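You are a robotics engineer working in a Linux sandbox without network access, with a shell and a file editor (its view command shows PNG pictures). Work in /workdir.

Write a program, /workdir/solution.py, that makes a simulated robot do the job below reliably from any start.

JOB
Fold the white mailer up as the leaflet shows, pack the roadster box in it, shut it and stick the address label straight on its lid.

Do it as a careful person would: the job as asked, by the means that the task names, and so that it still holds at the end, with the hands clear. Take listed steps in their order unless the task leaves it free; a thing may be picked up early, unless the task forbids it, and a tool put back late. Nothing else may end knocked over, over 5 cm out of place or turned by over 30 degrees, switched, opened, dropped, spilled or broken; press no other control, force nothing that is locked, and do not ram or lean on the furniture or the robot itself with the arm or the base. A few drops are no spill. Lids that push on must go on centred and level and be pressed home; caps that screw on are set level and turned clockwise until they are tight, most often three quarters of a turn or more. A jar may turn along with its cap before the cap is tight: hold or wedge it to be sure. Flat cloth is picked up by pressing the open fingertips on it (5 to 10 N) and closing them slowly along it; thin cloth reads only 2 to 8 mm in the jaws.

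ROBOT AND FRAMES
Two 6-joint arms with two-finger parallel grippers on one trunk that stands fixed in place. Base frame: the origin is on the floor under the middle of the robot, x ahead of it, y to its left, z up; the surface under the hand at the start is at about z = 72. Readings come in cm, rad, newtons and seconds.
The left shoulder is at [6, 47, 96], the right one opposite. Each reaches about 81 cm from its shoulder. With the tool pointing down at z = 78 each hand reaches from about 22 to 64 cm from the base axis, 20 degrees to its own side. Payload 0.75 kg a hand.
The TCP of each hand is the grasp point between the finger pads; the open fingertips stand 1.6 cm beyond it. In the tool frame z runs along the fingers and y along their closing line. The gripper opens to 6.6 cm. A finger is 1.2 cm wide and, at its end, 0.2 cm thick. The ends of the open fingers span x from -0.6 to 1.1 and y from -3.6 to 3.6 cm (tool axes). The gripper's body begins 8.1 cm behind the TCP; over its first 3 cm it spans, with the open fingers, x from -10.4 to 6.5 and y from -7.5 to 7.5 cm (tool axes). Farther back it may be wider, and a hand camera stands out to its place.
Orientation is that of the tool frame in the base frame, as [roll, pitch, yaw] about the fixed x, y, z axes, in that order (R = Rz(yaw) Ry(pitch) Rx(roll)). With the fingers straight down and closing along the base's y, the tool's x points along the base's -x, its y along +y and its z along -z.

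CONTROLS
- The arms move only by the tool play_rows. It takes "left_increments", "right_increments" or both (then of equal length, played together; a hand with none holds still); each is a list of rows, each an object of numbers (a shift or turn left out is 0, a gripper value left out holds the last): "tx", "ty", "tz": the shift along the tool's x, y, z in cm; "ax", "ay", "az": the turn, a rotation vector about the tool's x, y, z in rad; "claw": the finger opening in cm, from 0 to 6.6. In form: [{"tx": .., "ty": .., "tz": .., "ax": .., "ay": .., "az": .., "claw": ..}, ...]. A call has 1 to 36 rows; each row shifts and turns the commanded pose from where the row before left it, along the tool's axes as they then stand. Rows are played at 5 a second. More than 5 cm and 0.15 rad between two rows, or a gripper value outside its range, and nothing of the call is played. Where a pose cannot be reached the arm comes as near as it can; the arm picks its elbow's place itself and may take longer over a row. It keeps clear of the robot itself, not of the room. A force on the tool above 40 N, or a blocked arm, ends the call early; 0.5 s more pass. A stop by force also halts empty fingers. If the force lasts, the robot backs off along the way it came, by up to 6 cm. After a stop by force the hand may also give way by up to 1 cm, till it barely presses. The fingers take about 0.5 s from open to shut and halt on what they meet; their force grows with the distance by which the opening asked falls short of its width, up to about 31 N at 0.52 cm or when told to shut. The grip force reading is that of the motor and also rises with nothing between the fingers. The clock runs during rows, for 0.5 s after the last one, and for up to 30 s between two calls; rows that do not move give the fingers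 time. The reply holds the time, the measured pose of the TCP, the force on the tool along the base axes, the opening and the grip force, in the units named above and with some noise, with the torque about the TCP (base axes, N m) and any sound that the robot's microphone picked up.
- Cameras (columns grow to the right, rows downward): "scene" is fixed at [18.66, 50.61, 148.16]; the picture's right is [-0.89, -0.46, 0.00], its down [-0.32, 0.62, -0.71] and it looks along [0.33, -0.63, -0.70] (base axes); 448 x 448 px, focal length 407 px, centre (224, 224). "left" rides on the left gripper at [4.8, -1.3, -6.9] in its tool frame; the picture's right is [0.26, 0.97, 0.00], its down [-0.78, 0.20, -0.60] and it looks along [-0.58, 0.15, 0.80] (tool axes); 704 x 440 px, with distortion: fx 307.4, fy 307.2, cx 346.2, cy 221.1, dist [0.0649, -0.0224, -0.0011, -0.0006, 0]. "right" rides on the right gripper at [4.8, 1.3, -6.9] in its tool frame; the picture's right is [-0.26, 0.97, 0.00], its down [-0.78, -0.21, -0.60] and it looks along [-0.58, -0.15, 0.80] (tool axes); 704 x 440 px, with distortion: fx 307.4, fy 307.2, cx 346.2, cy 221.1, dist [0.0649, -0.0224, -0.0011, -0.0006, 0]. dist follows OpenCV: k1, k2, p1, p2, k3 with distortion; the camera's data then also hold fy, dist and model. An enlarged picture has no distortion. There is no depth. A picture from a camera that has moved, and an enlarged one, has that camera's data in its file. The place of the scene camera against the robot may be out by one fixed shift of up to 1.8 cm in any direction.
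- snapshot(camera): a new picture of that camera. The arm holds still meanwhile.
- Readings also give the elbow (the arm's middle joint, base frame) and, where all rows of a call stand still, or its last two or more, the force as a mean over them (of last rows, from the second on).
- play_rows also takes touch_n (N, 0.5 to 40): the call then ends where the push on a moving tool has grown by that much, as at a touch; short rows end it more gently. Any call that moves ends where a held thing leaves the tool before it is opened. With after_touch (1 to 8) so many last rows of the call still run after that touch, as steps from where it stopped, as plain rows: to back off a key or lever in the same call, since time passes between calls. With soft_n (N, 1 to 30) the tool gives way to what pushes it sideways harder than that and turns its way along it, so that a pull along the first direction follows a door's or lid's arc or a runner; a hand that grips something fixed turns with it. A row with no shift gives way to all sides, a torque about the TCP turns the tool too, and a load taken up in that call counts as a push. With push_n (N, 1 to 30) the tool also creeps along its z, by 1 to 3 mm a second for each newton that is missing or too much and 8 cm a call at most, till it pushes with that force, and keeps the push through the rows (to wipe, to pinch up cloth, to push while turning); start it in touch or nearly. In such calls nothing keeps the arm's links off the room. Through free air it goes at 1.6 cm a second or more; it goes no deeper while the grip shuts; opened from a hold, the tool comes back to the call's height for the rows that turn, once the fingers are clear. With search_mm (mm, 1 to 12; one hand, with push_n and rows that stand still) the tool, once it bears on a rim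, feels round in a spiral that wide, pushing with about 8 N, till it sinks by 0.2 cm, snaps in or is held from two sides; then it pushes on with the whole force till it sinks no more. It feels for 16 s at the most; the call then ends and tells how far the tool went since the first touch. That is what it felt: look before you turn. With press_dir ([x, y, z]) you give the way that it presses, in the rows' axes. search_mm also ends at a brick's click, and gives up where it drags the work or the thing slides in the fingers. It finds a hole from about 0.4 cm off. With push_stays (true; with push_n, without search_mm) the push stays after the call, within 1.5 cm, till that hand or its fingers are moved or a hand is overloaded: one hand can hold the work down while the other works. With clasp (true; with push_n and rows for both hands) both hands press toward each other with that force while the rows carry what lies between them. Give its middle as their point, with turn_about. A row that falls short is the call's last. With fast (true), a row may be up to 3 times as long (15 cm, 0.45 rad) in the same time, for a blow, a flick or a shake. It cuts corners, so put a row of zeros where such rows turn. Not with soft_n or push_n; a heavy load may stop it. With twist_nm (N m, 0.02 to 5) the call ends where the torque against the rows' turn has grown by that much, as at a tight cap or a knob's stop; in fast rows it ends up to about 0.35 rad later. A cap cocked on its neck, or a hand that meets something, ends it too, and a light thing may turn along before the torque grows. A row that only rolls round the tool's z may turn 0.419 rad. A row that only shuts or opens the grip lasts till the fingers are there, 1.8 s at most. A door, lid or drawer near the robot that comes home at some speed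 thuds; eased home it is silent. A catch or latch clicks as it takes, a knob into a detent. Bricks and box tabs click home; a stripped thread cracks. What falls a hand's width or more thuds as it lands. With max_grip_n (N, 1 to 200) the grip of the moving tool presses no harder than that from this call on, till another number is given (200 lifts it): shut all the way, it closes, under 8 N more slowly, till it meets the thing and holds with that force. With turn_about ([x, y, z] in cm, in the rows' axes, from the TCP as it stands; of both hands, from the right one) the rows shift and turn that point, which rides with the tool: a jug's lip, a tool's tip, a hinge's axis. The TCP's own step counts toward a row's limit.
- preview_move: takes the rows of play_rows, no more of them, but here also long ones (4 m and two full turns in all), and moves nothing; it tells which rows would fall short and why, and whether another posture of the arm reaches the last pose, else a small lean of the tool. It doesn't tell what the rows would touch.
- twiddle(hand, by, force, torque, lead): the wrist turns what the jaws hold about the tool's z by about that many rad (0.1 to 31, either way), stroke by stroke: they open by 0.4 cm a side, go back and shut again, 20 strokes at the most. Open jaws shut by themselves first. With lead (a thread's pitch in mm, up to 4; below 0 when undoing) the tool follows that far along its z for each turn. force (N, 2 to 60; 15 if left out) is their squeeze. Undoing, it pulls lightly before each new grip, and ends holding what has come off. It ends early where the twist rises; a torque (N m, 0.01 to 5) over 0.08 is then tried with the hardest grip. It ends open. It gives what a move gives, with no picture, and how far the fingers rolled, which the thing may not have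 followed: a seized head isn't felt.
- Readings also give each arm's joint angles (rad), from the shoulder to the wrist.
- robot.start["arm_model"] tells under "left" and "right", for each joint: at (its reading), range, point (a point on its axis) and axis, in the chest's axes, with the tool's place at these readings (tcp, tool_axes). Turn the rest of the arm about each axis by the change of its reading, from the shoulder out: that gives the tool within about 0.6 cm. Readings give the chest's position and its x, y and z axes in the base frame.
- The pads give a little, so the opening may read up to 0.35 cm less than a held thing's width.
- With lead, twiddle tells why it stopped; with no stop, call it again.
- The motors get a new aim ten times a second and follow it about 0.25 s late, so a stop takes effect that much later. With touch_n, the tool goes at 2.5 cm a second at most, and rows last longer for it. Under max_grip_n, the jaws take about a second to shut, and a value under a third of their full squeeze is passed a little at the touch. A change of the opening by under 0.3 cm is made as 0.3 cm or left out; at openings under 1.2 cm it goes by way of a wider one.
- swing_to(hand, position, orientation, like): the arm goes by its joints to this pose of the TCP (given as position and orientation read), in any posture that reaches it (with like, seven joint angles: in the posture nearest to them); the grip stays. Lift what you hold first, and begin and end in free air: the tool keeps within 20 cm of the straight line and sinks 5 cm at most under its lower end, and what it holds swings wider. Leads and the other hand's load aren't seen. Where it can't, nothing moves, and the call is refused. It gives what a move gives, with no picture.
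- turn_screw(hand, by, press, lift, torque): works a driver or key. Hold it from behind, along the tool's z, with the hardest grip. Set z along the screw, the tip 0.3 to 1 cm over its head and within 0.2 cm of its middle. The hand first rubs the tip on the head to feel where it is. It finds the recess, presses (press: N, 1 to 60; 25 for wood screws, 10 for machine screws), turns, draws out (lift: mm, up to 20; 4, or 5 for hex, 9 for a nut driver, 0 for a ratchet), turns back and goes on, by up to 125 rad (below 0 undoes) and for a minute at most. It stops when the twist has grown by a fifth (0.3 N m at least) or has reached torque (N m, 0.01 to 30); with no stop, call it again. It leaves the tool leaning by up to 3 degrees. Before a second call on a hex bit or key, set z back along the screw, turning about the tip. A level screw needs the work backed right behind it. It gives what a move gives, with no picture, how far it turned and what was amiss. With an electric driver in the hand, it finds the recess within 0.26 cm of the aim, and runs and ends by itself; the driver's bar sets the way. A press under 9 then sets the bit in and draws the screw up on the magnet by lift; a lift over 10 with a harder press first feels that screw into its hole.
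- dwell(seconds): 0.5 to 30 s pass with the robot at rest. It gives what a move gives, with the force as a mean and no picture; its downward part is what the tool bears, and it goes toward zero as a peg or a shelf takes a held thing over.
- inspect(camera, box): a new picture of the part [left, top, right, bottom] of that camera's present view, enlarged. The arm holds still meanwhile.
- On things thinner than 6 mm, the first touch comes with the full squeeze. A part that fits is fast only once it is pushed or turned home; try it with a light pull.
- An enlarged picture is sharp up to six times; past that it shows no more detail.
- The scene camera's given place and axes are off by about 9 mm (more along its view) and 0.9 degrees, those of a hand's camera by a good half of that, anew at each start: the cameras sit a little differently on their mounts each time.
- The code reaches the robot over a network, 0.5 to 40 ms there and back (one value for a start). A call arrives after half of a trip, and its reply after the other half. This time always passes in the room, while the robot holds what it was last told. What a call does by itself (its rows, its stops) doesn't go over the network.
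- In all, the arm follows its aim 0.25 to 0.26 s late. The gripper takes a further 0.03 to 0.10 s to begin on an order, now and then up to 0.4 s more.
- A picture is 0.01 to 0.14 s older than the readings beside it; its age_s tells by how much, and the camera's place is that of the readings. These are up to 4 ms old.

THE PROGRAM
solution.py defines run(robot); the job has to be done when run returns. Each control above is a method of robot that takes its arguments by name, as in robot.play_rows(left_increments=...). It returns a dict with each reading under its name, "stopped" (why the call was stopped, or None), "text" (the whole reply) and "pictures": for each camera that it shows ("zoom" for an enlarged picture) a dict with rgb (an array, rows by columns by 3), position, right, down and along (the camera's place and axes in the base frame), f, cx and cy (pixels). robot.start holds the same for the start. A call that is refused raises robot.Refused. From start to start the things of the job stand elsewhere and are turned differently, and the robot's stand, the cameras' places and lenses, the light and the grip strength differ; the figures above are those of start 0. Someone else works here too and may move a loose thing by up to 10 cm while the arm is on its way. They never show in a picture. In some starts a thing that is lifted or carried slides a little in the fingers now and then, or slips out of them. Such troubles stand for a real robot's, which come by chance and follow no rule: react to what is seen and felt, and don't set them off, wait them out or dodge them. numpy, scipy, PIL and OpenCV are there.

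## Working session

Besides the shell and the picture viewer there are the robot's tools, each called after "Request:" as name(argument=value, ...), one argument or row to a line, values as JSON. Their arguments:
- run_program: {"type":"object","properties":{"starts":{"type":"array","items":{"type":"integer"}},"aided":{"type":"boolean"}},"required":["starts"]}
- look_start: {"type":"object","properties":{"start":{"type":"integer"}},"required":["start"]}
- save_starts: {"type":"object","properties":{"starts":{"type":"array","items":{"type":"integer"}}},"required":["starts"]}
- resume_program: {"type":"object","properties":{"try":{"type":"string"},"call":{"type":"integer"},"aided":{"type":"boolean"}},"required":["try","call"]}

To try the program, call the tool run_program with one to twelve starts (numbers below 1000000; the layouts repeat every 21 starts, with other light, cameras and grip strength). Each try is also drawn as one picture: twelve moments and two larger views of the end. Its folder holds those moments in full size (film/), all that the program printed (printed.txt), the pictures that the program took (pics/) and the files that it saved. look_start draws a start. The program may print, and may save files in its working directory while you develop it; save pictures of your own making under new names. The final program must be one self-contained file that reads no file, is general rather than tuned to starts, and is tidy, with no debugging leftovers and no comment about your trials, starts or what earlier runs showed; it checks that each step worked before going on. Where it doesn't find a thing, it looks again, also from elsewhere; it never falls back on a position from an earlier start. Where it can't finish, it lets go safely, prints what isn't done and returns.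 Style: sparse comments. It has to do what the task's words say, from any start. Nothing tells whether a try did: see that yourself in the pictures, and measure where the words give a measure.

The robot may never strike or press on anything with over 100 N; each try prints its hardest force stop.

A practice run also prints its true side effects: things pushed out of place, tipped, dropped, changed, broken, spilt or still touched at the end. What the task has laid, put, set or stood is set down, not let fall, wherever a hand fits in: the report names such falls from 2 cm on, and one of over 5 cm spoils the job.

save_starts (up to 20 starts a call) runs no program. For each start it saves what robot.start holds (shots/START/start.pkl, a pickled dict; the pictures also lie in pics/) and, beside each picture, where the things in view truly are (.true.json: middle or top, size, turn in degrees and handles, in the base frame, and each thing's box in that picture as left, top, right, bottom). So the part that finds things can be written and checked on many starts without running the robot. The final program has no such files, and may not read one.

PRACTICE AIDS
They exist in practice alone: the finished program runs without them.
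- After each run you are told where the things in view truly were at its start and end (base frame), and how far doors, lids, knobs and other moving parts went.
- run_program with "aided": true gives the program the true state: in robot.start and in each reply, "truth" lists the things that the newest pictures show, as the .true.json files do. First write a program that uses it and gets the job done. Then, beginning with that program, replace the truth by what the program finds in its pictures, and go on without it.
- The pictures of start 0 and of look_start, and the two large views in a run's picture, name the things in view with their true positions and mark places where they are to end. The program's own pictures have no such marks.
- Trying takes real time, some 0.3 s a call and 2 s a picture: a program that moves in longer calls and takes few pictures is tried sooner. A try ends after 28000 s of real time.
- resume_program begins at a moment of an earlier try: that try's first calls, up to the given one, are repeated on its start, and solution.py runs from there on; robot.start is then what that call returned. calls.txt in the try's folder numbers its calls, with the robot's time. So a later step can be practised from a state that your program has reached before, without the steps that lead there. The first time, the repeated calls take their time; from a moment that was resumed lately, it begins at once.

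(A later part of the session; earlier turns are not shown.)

Request:
run_program(
  starts=[1,2,3,4,8,11,12,13,14,15,16,17],
  aided=true,
)

```text
start 1: the program ran to its end; ended at 1130 s after 811 calls; force stops 1, the hardest at 40 N; side effects: none; picture: runs/140_start1/film.png
truly, at the start (base frame, cm): white mailer middle [32.9, -14.3, 72.1], turned -121.0 degrees; roadster box middle [53.3, 19.5, 73.7], turned 170.0 degrees; white mailer inside top [33.3, -14.5, 72.3], turned -121.0 degrees; address label middle [55.3, -39.5, 79.5], turned -72.0 degrees; white mailer right back ear middle [33.8, -27.4, 72.1], turned to 0.0 degrees (shut 90.0, open 0.0); white mailer right lid wing middle [41.1, -30.3, 72.1], turned to 0.0 degrees (shut 90.0, open 0.0); white mailer back wall middle [39.5, -18.3, 72.1], turned to -0.0 degrees (shut 90.0, open 0.0); white mailer lid middle [45.9, -22.2, 72.1], turned to -0.0 degrees (shut 90.0, open 0.0); white mailer right outer wall middle [27.1, -24.0, 72.1], turned to -0.0 degrees (shut 90.0, open 0.0); white mailer right wall top middle [25.7, -26.3, 72.1], turned to 0.0 degrees (shut 90.0, open 0.0); white mailer right inner wall middle [24.3, -28.6, 72.1], turned to 0.0 degrees (shut 90.0, open 0.0); white mailer left front ear middle [32.0, -1.3, 72.1], turned to -0.0 degrees (shut 90.0, open 0.0); white mailer tuck flap middle [52.0, -25.9, 72.1], turned to 0.0 degrees (shut 90.0, open 0.0); white mailer left inner wall middle [41.5, -0.1, 72.1], turned to 0.0 degrees (shut 90.0, open 0.0); white mailer left wall top middle [40.1, -2.4, 72.1], turned to 0.0 degrees (shut 90.0, open 0.0); white mailer left outer wall middle [38.7, -4.7, 72.1], turned to -0.0 degrees (shut 90.0, open 0.0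)
truly, at the end (base frame, cm): white mailer middle [39.9, -1.1, 72.1], turned -89.0 degrees; white mailer inside top [40.3, -1.1, 72.3], turned -89.0 degrees; address label middle [40.3, -3.2, 76.9], turned -89.0 degrees; white mailer right wall top middle [40.1, -9.6, 77.0], turned to 81.1 degrees (shut 90.0, open 0.0); white mailer right outer wall middle [40.1, -9.9, 74.6], turned to 89.5 degrees (shut 90.0, open 0.0); white mailer left wall top middle [39.7, 7.5, 77.0], turned to 84.9 degrees (shut 90.0, open 0.0); white mailer right inner wall middle [40.1, -9.2, 74.7], turned to 97.9 degrees (shut 90.0, open 0.0); white mailer right lid wing middle [40.1, -8.7, 75.0], turned to 90.8 degrees (shut 90.0, open 0.0); white mailer left outer wall middle [39.7, 7.8, 74.6], turned to 89.4 degrees (shut 90.0, open 0.0); label feeder middle [59.4, -38.1, 75.7], turned -72.0 degrees; white mailer left inner wall middle [39.7, 7.1, 74.7], turned to 94.2 degrees (shut 90.0, open 0.0); white mailer left lid wing middle [39.7, 6.6, 75.0], turned to 89.8 degrees (shut 90.0, open 0.0); white mailer front wall middle [34.6, -1.2, 74.5], turned to 89.3 degrees (shut 90.0, open 0.0); white mailer tuck flap middle [34.9, -1.2, 74.4], turned to 88.0 degrees (shut 90.0, open 0.0); white mailer lid middle [40.0, -1.1, 76.7], turned to 91.4 degrees (shut 90.0, open 0.0)
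truly, parts that move: white mailer right back ear turns from 90 (shut) to 0 (open) degrees: 0 at the start, -1.4 to 139.3 on the way, 89.5 at the end; white mailer right lid wing turns from 90 (shut) to 0 (open) degrees: 0 at the start, 0 to 168.2 on the way, 90.8 at the end; white mailer back wall turns from 90 (shut) to 0 (open) degrees: -0 at the start, -0.7 to 136.1 on the way, 91.2 at the end; white mailer lid turns from 90 (shut) to 0 (open) degrees: -0 at the start, -22.6 to 91.5 on the way, 91.4 at the end; white mailer right outer wall turns from 90 (shut) to 0 (open) degrees: -0 at the start, -0.1 to 90.5 on the way, 89.5 at the end; white mailer right wall top turns from 90 (shut) to 0 (open) degrees: 0 at the start, 0 to 99.3 on the way, 81.1 at the end; white mailer right inner wall turns from 90 (shut) to 0 (open) degrees: 0 at the start, 0 to 98.6 on the way, 97.9 at the end; white mailer left front ear turns from 90 (shut) to 0 (open) degrees: -0 at the start, -33.2 to 138.5 on the way, 89.4 at the end
Trying again: stopped in row 5 (right hand): the force on the tool passed its limit at 40 N (the readings are from after the stop); the commanded pose is now the measured one
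Trying again: the left hand cannot reach [44. -5. 79.]

start 2: the program ran to its end; ended at 1612 s after 1083 calls; force stops 0; side effects: none; picture: runs/140_start2/film.png
truly, at the start (base frame, cm): white mailer middle [26.8, -6.6, 72.1], turned -90.0 degrees; roadster box middle [45.3, 11.2, 73.7], turned -39.0 degrees; white mailer inside top [27.2, -6.6, 72.3], turned -90.0 degrees; address label middle [41.4, -34.8, 79.5], turned -98.0 degrees; label feeder middle [45.7, -35.4, 75.7], turned -98.0 degrees; white mailer left back ear middle [34.4, 4.1, 72.1], turned to 0.0 degrees (shut 90.0, open 0.0); white mailer left lid wing middle [42.2, 2.7, 72.1], turned to 0.0 degrees (shut 90.0, open 0.0); white mailer left outer wall middle [26.9, 4.6, 72.1], turned to -0.0 degrees (shut 90.0, open 0.0); white mailer left wall top middle [26.9, 7.4, 72.1], turned to 0.0 degrees (shut 90.0, open 0.0); white mailer back wall middle [34.5, -6.7, 72.1], turned to -0.0 degrees (shut 90.0, open 0.0); white mailer left inner wall middle [26.9, 10.0, 72.1], turned to 0.0 degrees (shut 90.0, open 0.0); white mailer lid middle [42.0, -6.7, 72.1], turned to -0.0 degrees (shut 90.0, open 0.0); white mailer left front ear middle [19.4, 4.2, 72.1], turned to -0.0 degrees (shut 90.0, open 0.0); white mailer tuck flap middle [49.1, -6.7, 72.1], turned to 0.0 degrees (shut 90.0, open 0.0); white mailer right inner wall middle [26.8, -23.3, 72.1], turned to 0.0 degrees (shut 90.0, open 0.0); white mailer right lid wing middle [42.1, -16.1, 72.1], turned to 0.0 degrees (shut 90.0, open 0.0)
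truly, at the end (base frame, cm): white mailer middle [35.6, 3.1, 72.1], turned -95.0 degrees; roadster box middle [57.8, 20.5, 73.7], turned -90.0 degrees; white mailer inside top [36.0, 3.1, 72.3], turned -95.0 degrees; address label middle [41.4, -34.8, 79.5], turned -98.0 degrees; label feeder middle [45.7, -35.4, 75.7], turned -98.0 degrees; white mailer left wall top middle [36.7, 14.8, 76.3], turned to 42.9 degrees (shut 90.0, open 0.0); white mailer left inner wall middle [36.4, 12.6, 77.2], turned to 69.4 degrees (shut 90.0, open 0.0); white mailer left front ear middle [33.3, 12.1, 74.5], turned to 83.9 degrees (shut 90.0, open 0.0); white mailer left outer wall middle [36.5, 13.4, 74.0], turned to 51.7 degrees (shut 90.0, open 0.0); white mailer left lid wing middle [45.1, 11.7, 81.5], turned to 0.4 degrees (shut 90.0, open 0.0); white mailer right inner wall middle [34.1, -13.5, 72.3], turned to -0.0 degrees (shut 90.0, open 0.0); white mailer left back ear middle [40.0, 11.6, 74.8], turned to 80.0 degrees (shut 90.0, open 0.0); white mailer right wall top middle [34.4, -10.8, 72.2], turned to 0.4 degrees (shut 90.0, open 0.0); white mailer right lid wing middle [43.4, -7.0, 81.5], turned to 1.0 degrees (shut 90.0, open 0.0); white mailer right outer wall middle [34.6, -8.1, 72.2], turned to 0.7 degrees (shut 90.0, open 0.0); white mailer right back ear middle [40.4, -8.1, 74.4], turned to -0.4 degrees (shut 90.0, open 0.0)
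truly, parts that move: white mailer left back ear turns from 90 (shut) to 0 (open) degrees: 0 at the start, -6.3 to 137.3 on the way, 80 at the end; white mailer left lid wing turns from 90 (shut) to 0 (open) degrees: 0 at the start, 0 to 1.4 on the way, 0.4 at the end; white mailer left outer wall turns from 90 (shut) to 0 (open) degrees: -0 at the start, -0.1 to 90.5 on the way, 51.7 at the end; white mailer left wall top turns from 90 (shut) to 0 (open) degrees: 0 at the start, 0 to 81.6 on the way, 42.9 at the end; white mailer back wall turns from 90 (shut) to 0 (open) degrees: -0 at the start, -0 to 135.6 on the way, 77.4 at the end; white mailer left inner wall turns from 90 (shut) to 0 (open) degrees: 0 at the start, 0 to 116.8 on the way, 69.4 at the end; white mailer lid turns from 90 (shut) to 0 (open) degrees: -0 at the start, -18.7 to 7.8 on the way, -14.9 at the end; white mailer left front ear turns from 90 (shut) to 0 (open) degrees: -0 at the start, -33.1 to 138.6 on the way, 83.9 at the end
Trying again: the left wall did not click home
Trying again: the left wall did not click home
Trying again: the left wall did not click home
Trying again: the left wall did not click home
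Trying again: the left wall did not click home
Trying again: the left wall did not click home

start 3: the program ran to its end; ended at 1107 s after 792 calls; force stops 0; side effects: none; picture: runs/140_start3/film.png
truly, at the start (base frame, cm): white mailer middle [37.0, -5.6, 72.1], turned -107.0 degrees; roadster box middle [53.1, 20.5, 73.7], turned -110.0 degrees; white mailer inside top [37.4, -5.7, 72.3], turned -107.0 degrees; address label middle [51.1, -35.5, 79.5], turned -67.0 degrees; white mailer left wall top middle [41.1, 7.8, 72.1], turned to 0.0 degrees (shut 90.0, open 0.0); white mailer left inner wall middle [41.9, 10.3, 72.1], turned to 0.0 degrees (shut 90.0, open 0.0); white mailer left outer wall middle [40.3, 5.1, 72.1], turned to -0.0 degrees (shut 90.0, open 0.0); white mailer left front ear middle [33.0, 6.9, 72.1], turned to -0.0 degrees (shut 90.0, open 0.0); white mailer left back ear middle [47.3, 2.4, 72.1], turned to 0.0 degrees (shut 90.0, open 0.0); white mailer front wall middle [29.7, -3.4, 72.1], turned to 0.0 degrees (shut 90.0, open 0.0); white mailer left lid wing middle [54.3, -1.1, 72.1], turned to 0.0 degrees (shut 90.0, open 0.0); white mailer back wall middle [44.3, -7.9, 72.1], turned to -0.0 degrees (shut 90.0, open 0.0); white mailer right back ear middle [41.0, -18.1, 72.1], turned to 0.0 degrees (shut 90.0, open 0.0); white mailer right wall top middle [32.9, -19.0, 72.1], turned to 0.0 degrees (shut 90.0, open 0.0); white mailer right outer wall middle [33.7, -16.4, 72.1], turned to -0.0 degrees (shut 90.0, open 0.0); white mailer right inner wall middle [32.1, -21.5, 72.1], turned to 0.0 degrees (shut 90.0, open 0.0)
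truly, at the end (base frame, cm): white mailer middle [40.1, -0.6, 72.1], turned -90.0 degrees; white mailer inside top [40.5, -0.6, 72.3], turned -90.0 degrees; address label middle [40.5, -2.7, 76.9], turned -90.0 degrees; label feeder middle [55.0, -33.8, 75.7], turned -67.0 degrees; white mailer right wall top middle [40.2, -9.1, 77.0], turned to 81.3 degrees (shut 90.0, open 0.0); white mailer right outer wall middle [40.2, -9.4, 74.6], turned to 89.5 degrees (shut 90.0, open 0.0); white mailer right inner wall middle [40.2, -8.7, 74.7], turned to 97.8 degrees (shut 90.0, open 0.0); white mailer right lid wing middle [40.2, -8.3, 75.0], turned to 88.9 degrees (shut 90.0, open 0.0); white mailer left wall top middle [40.0, 8.0, 77.0], turned to 82.1 degrees (shut 90.0, open 0.0); white mailer left outer wall middle [40.0, 8.3, 74.6], turned to 89.5 degrees (shut 90.0, open 0.0); white mailer left inner wall middle [40.1, 7.6, 74.7], turned to 97.0 degrees (shut 90.0, open 0.0); white mailer left lid wing middle [40.1, 7.1, 75.0], turned to 90.2 degrees (shut 90.0, open 0.0); white mailer front wall middle [34.8, -0.6, 74.5], turned to 89.3 degrees (shut 90.0, open 0.0); white mailer tuck flap middle [35.1, -0.6, 74.4], turned to 88.0 degrees (shut 90.0, open 0.0); white mailer lid middle [40.2, -0.6, 76.7], turned to 91.4 degrees (shut 90.0, open 0.0)
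truly, parts that move: white mailer left wall top turns from 90 (shut) to 0 (open) degrees: 0 at the start, 0 to 98.4 on the way, 82.1 at the end; white mailer left inner wall turns from 90 (shut) to 0 (open) degrees: 0 at the start, 0 to 111.3 on the way, 97 at the end; white mailer left outer wall turns from 90 (shut) to 0 (open) degrees: -0 at the start, -0.1 to 90.5 on the way, 89.5 at the end; white mailer left front ear turns from 90 (shut) to 0 (open) degrees: -0 at the start, -30.4 to 130.8 on the way, 89.4 at the end; white mailer left back ear turns from 90 (shut) to 0 (open) degrees: 0 at the start, -6.2 to 138 on the way, 89.5 at the end; white mailer front wall turns from 90 (shut) to 0 (open) degrees: 0 at the start, 0 to 149 on the way, 89.3 at the end; white mailer left lid wing turns from 90 (shut) to 0 (open) degrees: 0 at the start, -0.2 to 162.5 on the way, 90.2 at the end; white mailer back wall turns from 90 (shut) to 0 (open) degrees: -0 at the start, -0 to 136 on the way, 91.2 at the end
Trying again: the left hand cannot reach [44. -5. 79.]

start 4: the program ran to its end; ended at 328 s after 275 calls; force stops 1, the hardest at 40 N; side effects: none; picture: runs/140_start4/film.png
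truly, at the start (base frame, cm): white mailer middle [37.1, -18.5, 72.1], turned -36.0 degrees; roadster box middle [49.3, 21.7, 73.7], turned 88.0 degrees; white mailer inside top [37.3, -18.1, 72.3], turned -36.0 degrees; address label middle [41.1, -39.3, 79.5], turned -119.0 degrees; label feeder middle [44.9, -41.4, 75.7], turned -119.0 degrees; white mailer left lid wing middle [38.5, -0.6, 72.1], turned to 0.0 degrees (shut 90.0, open 0.0); white mailer left back ear middle [32.8, -6.1, 72.1], turned to 0.0 degrees (shut 90.0, open 0.0); white mailer right front ear middle [41.4, -30.9, 72.1], turned to -0.0 degrees (shut 90.0, open 0.0); white mailer lid middle [46.0, -6.2, 72.1], turned to -0.0 degrees (shut 90.0, open 0.0); white mailer tuck flap middle [50.2, -0.5, 72.1], turned to 0.0 degrees (shut 90.0, open 0.0); white mailer left inner wall middle [23.6, -8.7, 72.1], turned to 0.0 degrees (shut 90.0, open 0.0); white mailer left wall top middle [25.8, -10.2, 72.1], turned to 0.0 degrees (shut 90.0, open 0.0); white mailer back wall middle [41.6, -12.3, 72.1], turned to -0.0 degrees (shut 90.0, open 0.0); white mailer left outer wall middle [28.0, -11.8, 72.1], turned to -0.0 degrees (shut 90.0, open 0.0); white mailer front wall middle [32.6, -24.6, 72.1], turned to 0.0 degrees (shut 90.0, open 0.0); white mailer right wall top middle [48.4, -26.7, 72.1], turned to 0.0 degrees (shut 90.0, open 0.0)
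truly, at the end (base frame, cm): white mailer middle [36.0, -2.6, 72.2], turned -88.0 degrees; roadster box middle [57.7, 19.0, 73.7], turned 88.0 degrees; white mailer inside top [36.4, -2.6, 72.3], turned -88.0 degrees; address label middle [41.1, -39.3, 79.5], turned -119.0 degrees; label feeder middle [44.9, -41.4, 75.7], turned -119.0 degrees; white mailer right inner wall middle [36.5, -19.3, 72.2], turned to -0.0 degrees (shut 90.0, open 0.0); white mailer right wall top middle [36.4, -16.6, 72.2], turned to 0.6 degrees (shut 90.0, open 0.0); white mailer left inner wall middle [35.5, 14.1, 72.2], turned to 0.1 degrees (shut 90.0, open 0.0); white mailer right front ear middle [28.8, -13.6, 72.2], turned to 0.1 degrees (shut 90.0, open 0.0); white mailer right outer wall middle [36.3, -13.8, 72.2], turned to 0.2 degrees (shut 90.0, open 0.0); white mailer left wall top middle [35.6, 11.4, 72.2], turned to 0.3 degrees (shut 90.0, open 0.0); white mailer left front ear middle [28.2, 7.7, 73.1], turned to 25.6 degrees (shut 90.0, open 0.0); white mailer left outer wall middle [35.6, 8.6, 72.2], turned to 0.1 degrees (shut 90.0, open 0.0); white mailer right back ear middle [43.8, -13.1, 72.2], turned to 0.2 degrees (shut 90.0, open 0.0); white mailer left back ear middle [43.2, 8.4, 72.2], turned to 0.3 degrees (shut 90.0, open 0.0); white mailer front wall middle [28.4, -2.8, 72.2], turned to 0.3 degrees (shut 90.0, open 0.0)
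truly, parts that move: white mailer left lid wing turns from 90 (shut) to 0 (open) degrees: 0 at the start, 0 to 0.1 on the way, 0.1 at the end; white mailer left back ear turns from 90 (shut) to 0 (open) degrees: 0 at the start, 0 to 0.3 on the way, 0.3 at the end; white mailer right front ear turns from 90 (shut) to 0 (open) degrees: -0 at the start, -0 to 0.1 on the way, 0.1 at the end; white mailer lid turns from 90 (shut) to 0 (open) degrees: -0 at the start, -0 to -0 on the way, 0 at the end; white mailer tuck flap turns from 90 (shut) to 0 (open) degrees: 0 at the start, 0 to 0 on the way, -0 at the end; white mailer left inner wall turns from 90 (shut) to 0 (open) degrees: 0 at the start, 0 to 0.1 on the way, 0.1 at the end; white mailer left wall top turns from 90 (shut) to 0 (open) degrees: 0 at the start, 0 to 0.3 on the way, 0.3 at the end; white mailer back wall turns from 90 (shut) to 0 (open) degrees: -0 at the start, -0 to 0.1 on the way, 0.1 at the end
Trying again: stopped in row 8 (right hand): the force on the tool passed its limit at 40 N (the readings are from after the stop); the commanded pose is now the measured one
Trying again: the left hand finds no place to look from
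Trying again: the left hand finds no place to look from
Trying again: the left hand finds no place to look from
Trying again: the left hand finds no place to look from
Trying again: the left hand finds no place to look from

start 8: the program ran to its end; ended at 1039 s after 720 calls; force stops 0; side effects: none; picture: runs/140_start8/film.png
truly, at the start (base frame, cm): white mailer middle [37.9, -1.5, 72.1], turned -85.0 degrees; roadster box middle [53.6, 31.9, 73.7], turned 41.0 degrees; white mailer inside top [38.3, -1.5, 72.3], turned -85.0 degrees; address label middle [52.9, -34.6, 79.5], turned -79.0 degrees; white mailer left outer wall middle [36.9, 9.7, 72.1], turned to -0.0 degrees (shut 90.0, open 0.0); white mailer left wall top middle [36.6, 12.4, 72.1], turned to 0.0 degrees (shut 90.0, open 0.0); white mailer left front ear middle [29.4, 8.5, 72.1], turned to -0.0 degrees (shut 90.0, open 0.0); white mailer left inner wall middle [36.4, 15.1, 72.1], turned to 0.0 degrees (shut 90.0, open 0.0); white mailer left back ear middle [44.4, 9.9, 72.1], turned to 0.0 degrees (shut 90.0, open 0.0); white mailer right front ear middle [31.3, -12.9, 72.1], turned to -0.0 degrees (shut 90.0, open 0.0); white mailer front wall middle [30.3, -2.2, 72.1], turned to 0.0 degrees (shut 90.0, open 0.0); white mailer right outer wall middle [38.9, -12.7, 72.1], turned to -0.0 degrees (shut 90.0, open 0.0); white mailer right wall top middle [39.1, -15.4, 72.1], turned to 0.0 degrees (shut 90.0, open 0.0); white mailer right inner wall middle [39.4, -18.1, 72.1], turned to 0.0 degrees (shut 90.0, open 0.0); white mailer back wall middle [45.5, -0.8, 72.1], turned to -0.0 degrees (shut 90.0, open 0.0); white mailer left lid wing middle [52.2, 9.2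, 72.1], turned to 0.0 degrees (shut 90.0, open 0.0)
truly, at the end (base frame, cm): white mailer middle [40.5, -1.0, 72.1], turned -90.0 degrees; white mailer inside top [40.9, -1.0, 72.3], turned -90.0 degrees; address label middle [41.1, -3.2, 76.9], turned -91.0 degrees; white mailer right wall top middle [40.5, -9.5, 77.0], turned to 81.5 degrees (shut 90.0, open 0.0); label feeder middle [57.1, -33.7, 75.7], turned -79.0 degrees; white mailer right outer wall middle [40.5, -9.8, 74.6], turned to 89.5 degrees (shut 90.0, open 0.0); white mailer right inner wall middle [40.5, -9.1, 74.7], turned to 97.5 degrees (shut 90.0, open 0.0); white mailer left wall top middle [40.6, 7.6, 77.0], turned to 80.9 degrees (shut 90.0, open 0.0); white mailer right lid wing middle [40.5, -8.6, 75.0], turned to 91.4 degrees (shut 90.0, open 0.0); white mailer left outer wall middle [40.6, 7.9, 74.6], turned to 89.5 degrees (shut 90.0, open 0.0); white mailer left inner wall middle [40.6, 7.2, 74.7], turned to 98.1 degrees (shut 90.0, open 0.0); white mailer left lid wing middle [40.6, 6.7, 75.0], turned to 89.9 degrees (shut 90.0, open 0.0); white mailer front wall middle [35.3, -0.9, 74.5], turned to 89.4 degrees (shut 90.0, open 0.0); red price sign middle [34.0, -75.0, 73.7], turned -90.0 degrees; white mailer tuck flap middle [35.6, -0.9, 74.4], turned to 88.0 degrees (shut 90.0, open 0.0); white mailer lid middle [40.6, -1.0, 76.7], turned to 91.5 degrees (shut 90.0, open 0.0)
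truly, parts that move: white mailer left outer wall turns from 90 (shut) to 0 (open) degrees: -0 at the start, -0.1 to 90.6 on the way, 89.5 at the end; white mailer left wall top turns from 90 (shut) to 0 (open) degrees: 0 at the start, 0 to 98.4 on the way, 80.9 at the end; white mailer left front ear turns from 90 (shut) to 0 (open) degrees: -0 at the start, -30.9 to 135.1 on the way, 89.4 at the end; white mailer left inner wall turns from 90 (shut) to 0 (open) degrees: 0 at the start, 0 to 111.6 on the way, 98.1 at the end; white mailer left back ear turns from 90 (shut) to 0 (open) degrees: 0 at the start, -5.4 to 136.9 on the way, 89.5 at the end; white mailer right front ear turns from 90 (shut) to 0 (open) degrees: -0 at the start, -38.7 to 137.9 on the way, 89.4 at the end; white mailer front wall turns from 90 (shut) to 0 (open) degrees: 0 at the start, 0 to 149.1 on the way, 89.4 at the end; white mailer right outer wall turns from 90 (shut) to 0 (open) degrees: -0 at the start, -0.1 to 90.5 on the way, 89.5 at the end
Trying again: the left hand cannot reach [44. -5. 79.]

start 11: the program ran to its end; ended at 934 s after 593 calls; force stops 1, the hardest at 40 N; side effects: none; picture: runs/140_start11/film.png
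truly, at the start (base frame, cm): white mailer middle [26.9, -10.2, 72.1], turned -89.0 degrees; roadster box middle [52.7, 8.4, 73.7], turned 157.0 degrees; white mailer inside top [27.3, -10.2, 72.3], turned -89.0 degrees; address label middle [46.2, -38.1, 79.5], turned -91.0 degrees; label feeder middle [50.5, -38.2, 75.7], turned -91.0 degrees; white mailer right lid wing middle [42.4, -19.3, 72.1], turned to 0.0 degrees (shut 90.0, open 0.0); white mailer right back ear middle [34.7, -20.8, 72.1], turned to 0.0 degrees (shut 90.0, open 0.0); white mailer right inner wall middle [27.3, -26.8, 72.1], turned to 0.0 degrees (shut 90.0, open 0.0); white mailer right wall top middle [27.2, -24.2, 72.1], turned to 0.0 degrees (shut 90.0, open 0.0); white mailer right outer wall middle [27.2, -21.4, 72.1], turned to -0.0 degrees (shut 90.0, open 0.0); white mailer lid middle [42.1, -9.9, 72.1], turned to -0.0 degrees (shut 90.0, open 0.0); white mailer back wall middle [34.6, -10.0, 72.1], turned to -0.0 degrees (shut 90.0, open 0.0); white mailer tuck flap middle [49.2, -9.8, 72.1], turned to 0.0 degrees (shut 90.0, open 0.0); white mailer right front ear middle [19.6, -21.1, 72.1], turned to -0.0 degrees (shut 90.0, open 0.0); mailer leaflet middle [75.1, -20.4, 85.3], turned -84.0 degrees; white mailer front wall middle [19.3, -10.3, 72.1], turned to 0.0 degrees (shut 90.0, open 0.0)
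truly, at the end (base frame, cm): white mailer middle [26.9, 29.2, 77.2], turned -91.0 degrees; roadster box middle [57.2, 19.7, 73.7], turned 88.0 degrees; address label middle [46.2, -38.1, 79.5], turned -91.0 degrees; white mailer left front ear middle [28.5, 37.7, 80.7], turned to 89.4 degrees (shut 90.0, open 0.0); white mailer front wall middle [27.9, 29.2, 82.9], turned to 89.6 degrees (shut 90.0, open 0.0); white mailer left wall top middle [31.8, 37.7, 78.4], turned to 80.9 degrees (shut 90.0, open 0.0); white mailer left outer wall middle [29.4, 38.1, 77.8], turned to 89.5 degrees (shut 90.0, open 0.0); white mailer right wall top middle [31.5, 20.6, 78.4], turned to 80.5 degrees (shut 90.0, open 0.0); white mailer right outer wall middle [29.1, 20.4, 77.8], turned to 89.5 degrees (shut 90.0, open 0.0); white mailer left lid wing middle [38.2, 38.5, 72.8], turned to -0.6 degrees (shut 90.0, open 0.0); white mailer lid middle [37.9, 29.1, 72.8], turned to -17.7 degrees (shut 90.0, open 0.0); white mailer tuck flap middle [45.0, 28.9, 72.3], turned to 0.4 degrees (shut 90.0, open 0.0); white mailer right lid wing middle [37.9, 19.7, 72.8], turned to 0.2 degrees (shut 90.0, open 0.0); label feeder middle [50.5, -38.2, 75.7], turned -91.0 degrees
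truly, parts that move: white mailer right lid wing turns from 90 (shut) to 0 (open) degrees: 0 at the start, 0 to 5.7 on the way, 0.2 at the end; white mailer right back ear turns from 90 (shut) to 0 (open) degrees: 0 at the start, -1 to 137.8 on the way, 89.4 at the end; white mailer right inner wall turns from 90 (shut) to 0 (open) degrees: 0 at the start, 0 to 107.7 on the way, 98.5 at the end; white mailer right wall top turns from 90 (shut) to 0 (open) degrees: 0 at the start, 0 to 99.2 on the way, 80.5 at the end; white mailer right outer wall turns from 90 (shut) to 0 (open) degrees: -0 at the start, -0.1 to 90.5 on the way, 89.5 at the end; white mailer lid turns from 90 (shut) to 0 (open) degrees: -0 at the start, -19.5 to 7.4 on the way, -17.7 at the end; white mailer back wall turns from 90 (shut) to 0 (open) degrees: -0 at the start, -0 to 134.7 on the way, 89.3 at the end; white mailer tuck flap turns from 90 (shut) to 0 (open) degrees: 0 at the start, 0 to 0.4 on the way, 0.4 at the end
Trying again: it found no way there; nothing moved
Trying again: the mailer is not seen as it should be
Trying again: the mailer is not seen as it should be
Trying again: the mailer is not seen as it should be
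Trying again: the mailer is not seen as it should be
Trying again: the mailer is not seen as it should be

start 12: the program ran to its end; ended at 1023 s after 723 calls; force stops 0; side effects: none; picture: runs/140_start12/film.png
truly, at the start (base frame, cm): white mailer middle [32.0, -13.7, 72.1], turned -61.0 degrees; roadster box middle [47.3, 10.9, 73.7], turned -115.0 degrees; white mailer inside top [32.3, -13.5, 72.3], turned -61.0 degrees; address label middle [43.4, -47.8, 79.5], turned -92.0 degrees; label feeder middle [47.7, -47.9, 75.7], turned -92.0 degrees; white mailer left back ear middle [33.2, -0.7, 72.1], turned to 0.0 degrees (shut 90.0, open 0.0); white mailer left wall top middle [25.1, -1.6, 72.1], turned to 0.0 degrees (shut 90.0, open 0.0); white mailer left outer wall middle [26.4, -3.9, 72.1], turned to -0.0 degrees (shut 90.0, open 0.0); white mailer left inner wall middle [23.8, 0.8, 72.1], turned to 0.0 degrees (shut 90.0, open 0.0); white mailer left lid wing middle [40.6, 2.0, 72.1], turned to 0.0 degrees (shut 90.0, open 0.0); white mailer left front ear middle [20.1, -8.1, 72.1], turned to -0.0 degrees (shut 90.0, open 0.0); white mailer back wall middle [38.6, -10.0, 72.1], turned to -0.0 degrees (shut 90.0, open 0.0); white mailer right inner wall middle [40.1, -28.3, 72.1], turned to 0.0 degrees (shut 90.0, open 0.0); white mailer right wall top middle [38.8, -25.9, 72.1], turned to 0.0 degrees (shut 90.0, open 0.0); white mailer lid middle [45.2, -6.3, 72.1], turned to -0.0 degrees (shut 90.0, open 0.0); white mailer front wall middle [25.3, -17.5, 72.1], turned to 0.0 degrees (shut 90.0, open 0.0)
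truly, at the end (base frame, cm): white mailer middle [40.3, -1.0, 72.1], turned -92.0 degrees; white mailer inside top [40.7, -1.0, 72.3], turned -92.0 degrees; address label middle [40.7, -3.2, 76.9], turned -92.0 degrees; label feeder middle [47.7, -47.9, 75.7], turned -92.0 degrees; white mailer right wall top middle [40.0, -9.5, 77.0], turned to 83.6 degrees (shut 90.0, open 0.0); white mailer right front ear middle [37.0, -9.4, 74.4], turned to 89.4 degrees (shut 90.0, open 0.0); white mailer right outer wall middle [40.0, -9.8, 74.6], turned to 89.4 degrees (shut 90.0, open 0.0); white mailer right inner wall middle [40.0, -9.1, 74.7], turned to 95.5 degrees (shut 90.0, open 0.0); white mailer right lid wing middle [40.0, -8.6, 75.0], turned to 92.7 degrees (shut 90.0, open 0.0); white mailer left wall top middle [40.5, 7.5, 77.0], turned to 86.1 degrees (shut 90.0, open 0.0); white mailer left outer wall middle [40.6, 7.9, 74.6], turned to 89.4 degrees (shut 90.0, open 0.0); white mailer left inner wall middle [40.5, 7.2, 74.6], turned to 93.0 degrees (shut 90.0, open 0.0); white mailer left lid wing middle [40.5, 6.5, 75.0], turned to 96.1 degrees (shut 90.0, open 0.0); white mailer front wall middle [35.0, -0.8, 74.5], turned to 89.4 degrees (shut 90.0, open 0.0); white mailer tuck flap middle [35.3, -0.8, 74.4], turned to 87.9 degrees (shut 90.0, open 0.0); white mailer lid middle [40.3, -1.0, 76.7], turned to 91.5 degrees (shut 90.0, open 0.0)
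truly, parts that move: white mailer left back ear turns from 90 (shut) to 0 (open) degrees: 0 at the start, -7.2 to 139.5 on the way, 89.4 at the end; white mailer left wall top turns from 90 (shut) to 0 (open) degrees: 0 at the start, 0 to 98.9 on the way, 86.1 at the end; white mailer left outer wall turns from 90 (shut) to 0 (open) degrees: -0 at the start, -0 to 90.5 on the way, 89.4 at the end; white mailer left inner wall turns from 90 (shut) to 0 (open) degrees: 0 at the start, 0 to 108.8 on the way, 93 at the end; white mailer left lid wing turns from 90 (shut) to 0 (open) degrees: 0 at the start, 0 to 166.5 on the way, 96.1 at the end; white mailer left front ear turns from 90 (shut) to 0 (open) degrees: -0 at the start, -34.3 to 140.2 on the way, 89.4 at the end; white mailer back wall turns from 90 (shut) to 0 (open) degrees: -0 at the start, -0 to 135.5 on the way, 91.1 at the end; white mailer right inner wall turns from 90 (shut) to 0 (open) degrees: 0 at the start, 0 to 100.9 on the way, 95.5 at the end
Trying again: the left hand cannot reach [44. -5. 79.]

start 13: the program ran to its end; ended at 1018 s after 721 calls; force stops 0; side effects: none; picture: runs/140_start13/film.png
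truly, at the start (base frame, cm): white mailer middle [31.1, -15.9, 72.1], turned -109.0 degrees; roadster box middle [44.9, 9.9, 73.7], turned -139.0 degrees; white mailer inside top [31.4, -16.0, 72.3], turned -109.0 degrees; address label middle [44.1, -47.3, 79.5], turned -79.0 degrees; label feeder middle [48.4, -46.5, 75.7], turned -79.0 degrees; white mailer right lid wing middle [42.4, -29.7, 72.1], turned to 0.0 degrees (shut 90.0, open 0.0); white mailer right back ear middle [34.7, -28.5, 72.1], turned to 0.0 degrees (shut 90.0, open 0.0); white mailer right inner wall middle [25.6, -31.6, 72.1], turned to 0.0 degrees (shut 90.0, open 0.0); white mailer right wall top middle [26.5, -29.1, 72.1], turned to 0.0 degrees (shut 90.0, open 0.0); white mailer right outer wall middle [27.4, -26.5, 72.1], turned to -0.0 degrees (shut 90.0, open 0.0); white mailer left front ear middle [27.5, -3.2, 72.1], turned to -0.0 degrees (shut 90.0, open 0.0); white mailer left inner wall middle [36.5, -0.1, 72.1], turned to 0.0 degrees (shut 90.0, open 0.0); white mailer left wall top middle [35.6, -2.6, 72.1], turned to 0.0 degrees (shut 90.0, open 0.0); white mailer left outer wall middle [34.7, -5.2, 72.1], turned to -0.0 degrees (shut 90.0, open 0.0); white mailer lid middle [45.4, -20.8, 72.1], turned to -0.0 degrees (shut 90.0, open 0.0); white mailer tuck flap middle [52.1, -23.1, 72.1], turned to 0.0 degrees (shut 90.0, open 0.0)
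truly, at the end (base frame, cm): white mailer middle [40.5, -1.4, 72.1], turned -90.0 degrees; white mailer inside top [40.9, -1.4, 72.3], turned -90.0 degrees; address label middle [40.8, -3.6, 76.9], turned -90.0 degrees; label feeder middle [48.4, -46.5, 75.7], turned -79.0 degrees; white mailer right wall top middle [40.5, -9.9, 77.0], turned to 83.3 degrees (shut 90.0, open 0.0); white mailer right outer wall middle [40.5, -10.2, 74.6], turned to 89.4 degrees (shut 90.0, open 0.0); white mailer left wall top middle [40.5, 7.2, 77.0], turned to 83.7 degrees (shut 90.0, open 0.0); white mailer right inner wall middle [40.5, -9.5, 74.7], turned to 95.8 degrees (shut 90.0, open 0.0); white mailer right lid wing middle [40.5, -9.1, 75.0], turned to 88.7 degrees (shut 90.0, open 0.0); white mailer left outer wall middle [40.5, 7.5, 74.6], turned to 89.4 degrees (shut 90.0, open 0.0); white mailer left inner wall middle [40.5, 6.8, 74.7], turned to 95.4 degrees (shut 90.0, open 0.0); white mailer left lid wing middle [40.5, 6.3, 75.0], turned to 91.1 degrees (shut 90.0, open 0.0); white mailer front wall middle [35.2, -1.4, 74.5], turned to 89.3 degrees (shut 90.0, open 0.0); white mailer tuck flap middle [35.5, -1.4, 74.4], turned to 88.0 degrees (shut 90.0, open 0.0); white mailer lid middle [40.6, -1.4, 76.7], turned to 91.4 degrees (shut 90.0, open 0.0)
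truly, parts that move: white mailer right lid wing turns from 90 (shut) to 0 (open) degrees: 0 at the start, 0 to 163.8 on the way, 88.7 at the end; white mailer right back ear turns from 90 (shut) to 0 (open) degrees: 0 at the start, -1.3 to 137.9 on the way, 89.5 at the end; white mailer right inner wall turns from 90 (shut) to 0 (open) degrees: 0 at the start, 0 to 99.3 on the way, 95.8 at the end; white mailer right wall top turns from 90 (shut) to 0 (open) degrees: 0 at the start, 0 to 99.2 on the way, 83.3 at the end; white mailer right outer wall turns from 90 (shut) to 0 (open) degrees: -0 at the start, -0.1 to 90.5 on the way, 89.4 at the end; white mailer left front ear turns from 90 (shut) to 0 (open) degrees: -0 at the start, -35.2 to 138.7 on the way, 89.4 at the end; white mailer left inner wall turns from 90 (shut) to 0 (open) degrees: 0 at the start, 0 to 109.6 on the way, 95.4 at the end; white mailer left wall top turns from 90 (shut) to 0 (open) degrees: 0 at the start, 0 to 98.9 on the way, 83.7 at the end
Trying again: the left hand cannot reach [44. -5. 79.]

start 14: the program ran to its end; ended at 1104 s after 722 calls; force stops 0; side effects: none; picture: runs/140_start14/film.png
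truly, at the start (base frame, cm): white mailer middle [37.0, -9.2, 72.1], turned -65.0 degrees; roadster box middle [54.9, 23.5, 73.7], turned 81.0 degrees; white mailer inside top [37.4, -9.1, 72.3], turned -65.0 degrees; address label middle [58.7, -35.1, 79.5], turned -58.0 degrees; red price sign middle [29.0, -75.0, 73.7], turned -90.0 degrees; green size sign middle [37.0, -75.0, 73.7], turned -90.0 degrees; white mailer left inner wall middle [30.1, 5.9, 72.1], turned to 0.0 degrees (shut 90.0, open 0.0); white mailer left wall top middle [31.2, 3.5, 72.1], turned to 0.0 degrees (shut 90.0, open 0.0); white mailer left back ear middle [39.4, 3.7, 72.1], turned to 0.0 degrees (shut 90.0, open 0.0); white mailer left outer wall middle [32.3, 1.0, 72.1], turned to -0.0 degrees (shut 90.0, open 0.0); white mailer left lid wing middle [47.0, 5.7, 72.1], turned to 0.0 degrees (shut 90.0, open 0.0); white mailer left front ear middle [25.7, -2.6, 72.1], turned to -0.0 degrees (shut 90.0, open 0.0); white mailer back wall middle [44.0, -6.0, 72.1], turned to -0.0 degrees (shut 90.0, open 0.0); white mailer lid middle [50.8, -2.9, 72.1], turned to -0.0 degrees (shut 90.0, open 0.0); blue t-shirt middle [56.3, -62.1, 75.2], its own corners (two of the hem, then the upper outer ends) [[48.4, -62.5, 72.1], [55.6, -61.7, 72.1], [61.2, -71.9, 72.1], [50.8, -54.4, 72.1]], the middle of its top edge [64.7, -64.3, 72.5], 21% lying open; white mailer front wall middle [30.1, -12.4, 72.1], turned to 0.0 degrees (shut 90.0, open 0.0)
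truly, at the end (base frame, cm): white mailer middle [39.0, -7.5, 72.1], turned 170.0 degrees; roadster box middle [57.4, 19.7, 73.7], turned 89.0 degrees; address label middle [58.7, -35.1, 79.5], turned -58.0 degrees; white mailer tuck flap middle [37.4, -16.9, 88.4], turned to -0.0 degrees (shut 90.0, open 0.0); white mailer right lid wing middle [28.5, -12.9, 81.9], turned to 0.6 degrees (shut 90.0, open 0.0); white mailer lid middle [37.8, -14.5, 81.7], turned to -18.9 degrees (shut 90.0, open 0.0); white mailer left lid wing middle [47.1, -16.1, 81.9], turned to 0.4 degrees (shut 90.0, open 0.0); white mailer back wall middle [38.1, -12.7, 74.6], turned to 89.0 degrees (shut 90.0, open 0.0); white mailer right back ear middle [30.1, -9.1, 74.5], turned to 89.5 degrees (shut 90.0, open 0.0); white mailer right wall top middle [30.6, -6.1, 77.0], turned to 75.2 degrees (shut 90.0, open 0.0); white mailer right inner wall middle [30.9, -6.1, 74.8], turned to 103.7 degrees (shut 90.0, open 0.0); white mailer right outer wall middle [30.2, -6.0, 74.6], turned to 89.6 degrees (shut 90.0, open 0.0); white mailer left wall top middle [47.4, -8.9, 77.0], turned to 83.2 degrees (shut 90.0, open 0.0); white mailer left inner wall middle [47.0, -8.9, 74.7], turned to 96.3 degrees (shut 90.0, open 0.0); label feeder middle [62.4, -32.8, 75.7], turned -58.0 degrees; white mailer left outer wall middle [47.7, -9.0, 74.6], turned to 89.5 degrees (shut 90.0, open 0.0)
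truly, parts that move: white mailer left inner wall turns from 90 (shut) to 0 (open) degrees: 0 at the start, 0 to 110.8 on the way, 96.3 at the end; white mailer left wall top turns from 90 (shut) to 0 (open) degrees: 0 at the start, 0 to 98.5 on the way, 83.2 at the end; white mailer left back ear turns from 90 (shut) to 0 (open) degrees: 0 at the start, -6.2 to 140.1 on the way, 89.4 at the end; white mailer left outer wall turns from 90 (shut) to 0 (open) degrees: -0 at the start, -0.1 to 90.5 on the way, 89.5 at the end; white mailer left lid wing turns from 90 (shut) to 0 (open) degrees: 0 at the start, 0 to 1.4 on the way, 0.4 at the end; white mailer left front ear turns from 90 (shut) to 0 (open) degrees: -0 at the start, -32.9 to 135.8 on the way, 89.4 at the end; white mailer back wall turns from 90 (shut) to 0 (open) degrees: -0 at the start, -0 to 135.1 on the way, 89 at the end; white mailer lid turns from 90 (shut) to 0 (open) degrees: -0 at the start, -18.9 to 7.6 on the way, -18.9 at the end
Trying again: the fingers missed the card
Trying again: it found no way there; nothing moved
Trying again: the mailer is not seen as it should be
Trying again: the mailer is not seen as it should be
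Trying again: the mailer is not seen as it should be
Trying again: the mailer is not seen as it should be
Trying again: the mailer is not seen as it should be

start 15: the program ran to its end; ended at 1058 s after 740 calls; force stops 0; side effects: none; picture: runs/140_start15/film.png
truly, at the start (base frame, cm): white mailer middle [41.5, -11.1, 72.1], turned -124.0 degrees; roadster box middle [55.5, 18.3, 73.7], turned 58.0 degrees; white mailer inside top [41.9, -11.3, 72.3], turned -124.0 degrees; address label middle [55.8, -44.5, 79.5], turned -83.0 degrees; white mailer left front ear middle [41.3, 2.0, 72.1], turned to -0.0 degrees (shut 90.0, open 0.0); white mailer left wall top middle [49.3, 0.5, 72.1], turned to 0.0 degrees (shut 90.0, open 0.0); white mailer left outer wall middle [47.8, -1.8, 72.1], turned to -0.0 degrees (shut 90.0, open 0.0); white mailer left inner wall middle [50.8, 2.7, 72.1], turned to 0.0 degrees (shut 90.0, open 0.0); white mailer front wall middle [35.2, -6.8, 72.1], turned to 0.0 degrees (shut 90.0, open 0.0); white mailer right lid wing middle [48.9, -27.4, 72.1], turned to 0.0 degrees (shut 90.0, open 0.0); label feeder middle [60.1, -43.9, 75.7], turned -83.0 degrees; white mailer left back ear middle [53.8, -6.4, 72.1], turned to 0.0 degrees (shut 90.0, open 0.0); white mailer right back ear middle [41.8, -24.2, 72.1], turned to 0.0 degrees (shut 90.0, open 0.0); white mailer lid middle [54.1, -19.6, 72.1], turned to -0.0 degrees (shut 90.0, open 0.0); white mailer tuck flap middle [60.0, -23.6, 72.1], turned to 0.0 degrees (shut 90.0, open 0.0); white mailer back wall middle [47.9, -15.4, 72.1], turned to -0.0 degrees (shut 90.0, open 0.0)
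truly, at the end (base frame, cm): white mailer middle [40.3, -0.9, 72.1], turned -89.0 degrees; white mailer inside top [40.7, -0.9, 72.3], turned -89.0 degrees; address label middle [40.7, -3.4, 76.9], turned -89.0 degrees; white mailer right wall top middle [40.5, -9.4, 77.0], turned to 80.5 degrees (shut 90.0, open 0.0); white mailer right outer wall middle [40.5, -9.8, 74.6], turned to 89.5 degrees (shut 90.0, open 0.0); white mailer left wall top middle [40.1, 7.6, 77.0], turned to 81.5 degrees (shut 90.0, open 0.0); white mailer right inner wall middle [40.5, -9.0, 74.7], turned to 98.6 degrees (shut 90.0, open 0.0); white mailer right lid wing middle [40.5, -8.6, 75.0], turned to 89.5 degrees (shut 90.0, open 0.0); white mailer left outer wall middle [40.1, 7.9, 74.6], turned to 89.5 degrees (shut 90.0, open 0.0); white mailer left inner wall middle [40.1, 7.2, 74.7], turned to 97.6 degrees (shut 90.0, open 0.0); white mailer left lid wing middle [40.1, 6.8, 75.0], turned to 89.4 degrees (shut 90.0, open 0.0); label feeder middle [60.1, -43.9, 75.7], turned -83.0 degrees; white mailer front wall middle [35.0, -1.0, 74.5], turned to 89.3 degrees (shut 90.0, open 0.0); white mailer tuck flap middle [35.3, -1.0, 74.4], turned to 88.0 degrees (shut 90.0, open 0.0); white mailer lid middle [40.3, -0.9, 76.7], turned to 91.4 degrees (shut 90.0, open 0.0)
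truly, parts that move: white mailer left front ear turns from 90 (shut) to 0 (open) degrees: -0 at the start, -33 to 134.4 on the way, 89.4 at the end; white mailer left wall top turns from 90 (shut) to 0 (open) degrees: 0 at the start, 0 to 98.8 on the way, 81.5 at the end; white mailer left outer wall turns from 90 (shut) to 0 (open) degrees: -0 at the start, -4.9 to 90.6 on the way, 89.5 at the end; white mailer left inner wall turns from 90 (shut) to 0 (open) degrees: 0 at the start, 0 to 113 on the way, 97.6 at the end; white mailer front wall turns from 90 (shut) to 0 (open) degrees: 0 at the start, 0 to 149.6 on the way, 89.3 at the end; white mailer right lid wing turns from 90 (shut) to 0 (open) degrees: 0 at the start, 0 to 166.8 on the way, 89.5 at the end; white mailer left back ear turns from 90 (shut) to 0 (open) degrees: 0 at the start, -4.7 to 138.4 on the way, 89.5 at the end; white mailer right back ear turns from 90 (shut) to 0 (open) degrees: 0 at the start, 0 to 143.2 on the way, 89.5 at the end
Trying again: the left hand cannot reach [44. -5. 78.]

start 16: the program ran to its end; ended at 929 s after 590 calls; force stops 1, the hardest at 40 N; side effects: none; picture: runs/140_start16/film.png
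truly, at the start (base frame, cm): white mailer middle [31.0, -11.9, 72.1], turned -121.0 degrees; roadster box middle [48.2, 21.9, 73.7], turned -100.0 degrees; white mailer inside top [31.3, -12.1, 72.3], turned -121.0 degrees; address label middle [54.7, -40.7, 79.5], turned -107.0 degrees; white mailer right lid wing middle [39.3, -27.8, 72.1], turned to 0.0 degrees (shut 90.0, open 0.0); white mailer left front ear middle [30.0, 1.2, 72.1], turned to -0.0 degrees (shut 90.0, open 0.0); white mailer left outer wall middle [36.7, -2.2, 72.1], turned to -0.0 degrees (shut 90.0, open 0.0); white mailer left wall top middle [38.1, 0.1, 72.1], turned to 0.0 degrees (shut 90.0, open 0.0); white mailer right back ear middle [31.9, -25.0, 72.1], turned to 0.0 degrees (shut 90.0, open 0.0); white mailer front wall middle [24.4, -8.0, 72.1], turned to 0.0 degrees (shut 90.0, open 0.0); white mailer left inner wall middle [39.5, 2.4, 72.1], turned to 0.0 degrees (shut 90.0, open 0.0); white mailer tuck flap middle [50.1, -23.3, 72.1], turned to 0.0 degrees (shut 90.0, open 0.0); white mailer lid middle [44.0, -19.6, 72.1], turned to -0.0 degrees (shut 90.0, open 0.0); label feeder middle [58.8, -42.0, 75.7], turned -107.0 degrees; white mailer left back ear middle [42.9, -6.5, 72.1], turned to 0.0 degrees (shut 90.0, open 0.0); white mailer back wall middle [37.5, -15.8, 72.1], turned to -0.0 degrees (shut 90.0, open 0.0)
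truly, at the end (base frame, cm): white mailer middle [23.3, 29.5, 72.1], turned -90.0 degrees; roadster box middle [57.2, 19.7, 73.7], turned -92.0 degrees; white mailer inside top [23.7, 29.5, 72.3], turned -90.0 degrees; address label middle [54.7, -40.7, 79.5], turned -107.0 degrees; white mailer tuck flap middle [32.6, 29.6, 88.5], turned to -0.0 degrees (shut 90.0, open 0.0); white mailer left lid wing middle [30.3, 39.0, 81.9], turned to 0.1 degrees (shut 90.0, open 0.0); white mailer lid middle [30.3, 29.6, 81.8], turned to -19.2 degrees (shut 90.0, open 0.0); white mailer left wall top middle [23.3, 38.0, 77.0], turned to 84.3 degrees (shut 90.0, open 0.0); white mailer left inner wall middle [23.3, 37.7, 74.7], turned to 94.8 degrees (shut 90.0, open 0.0); white mailer left outer wall middle [23.3, 38.4, 74.6], turned to 89.4 degrees (shut 90.0, open 0.0); white mailer right lid wing middle [30.4, 20.2, 81.9], turned to 0.3 degrees (shut 90.0, open 0.0); white mailer back wall middle [28.6, 29.6, 74.6], turned to 89.9 degrees (shut 90.0, open 0.0); white mailer right wall top middle [23.4, 21.0, 77.0], turned to 79.3 degrees (shut 90.0, open 0.0); white mailer right inner wall middle [23.4, 21.4, 74.7], turned to 99.7 degrees (shut 90.0, open 0.0); white mailer right back ear middle [26.4, 21.0, 74.4], turned to 89.4 degrees (shut 90.0, open 0.0); white mailer right outer wall middle [23.4, 20.7, 74.6], turned to 89.5 degrees (shut 90.0, open 0.0)
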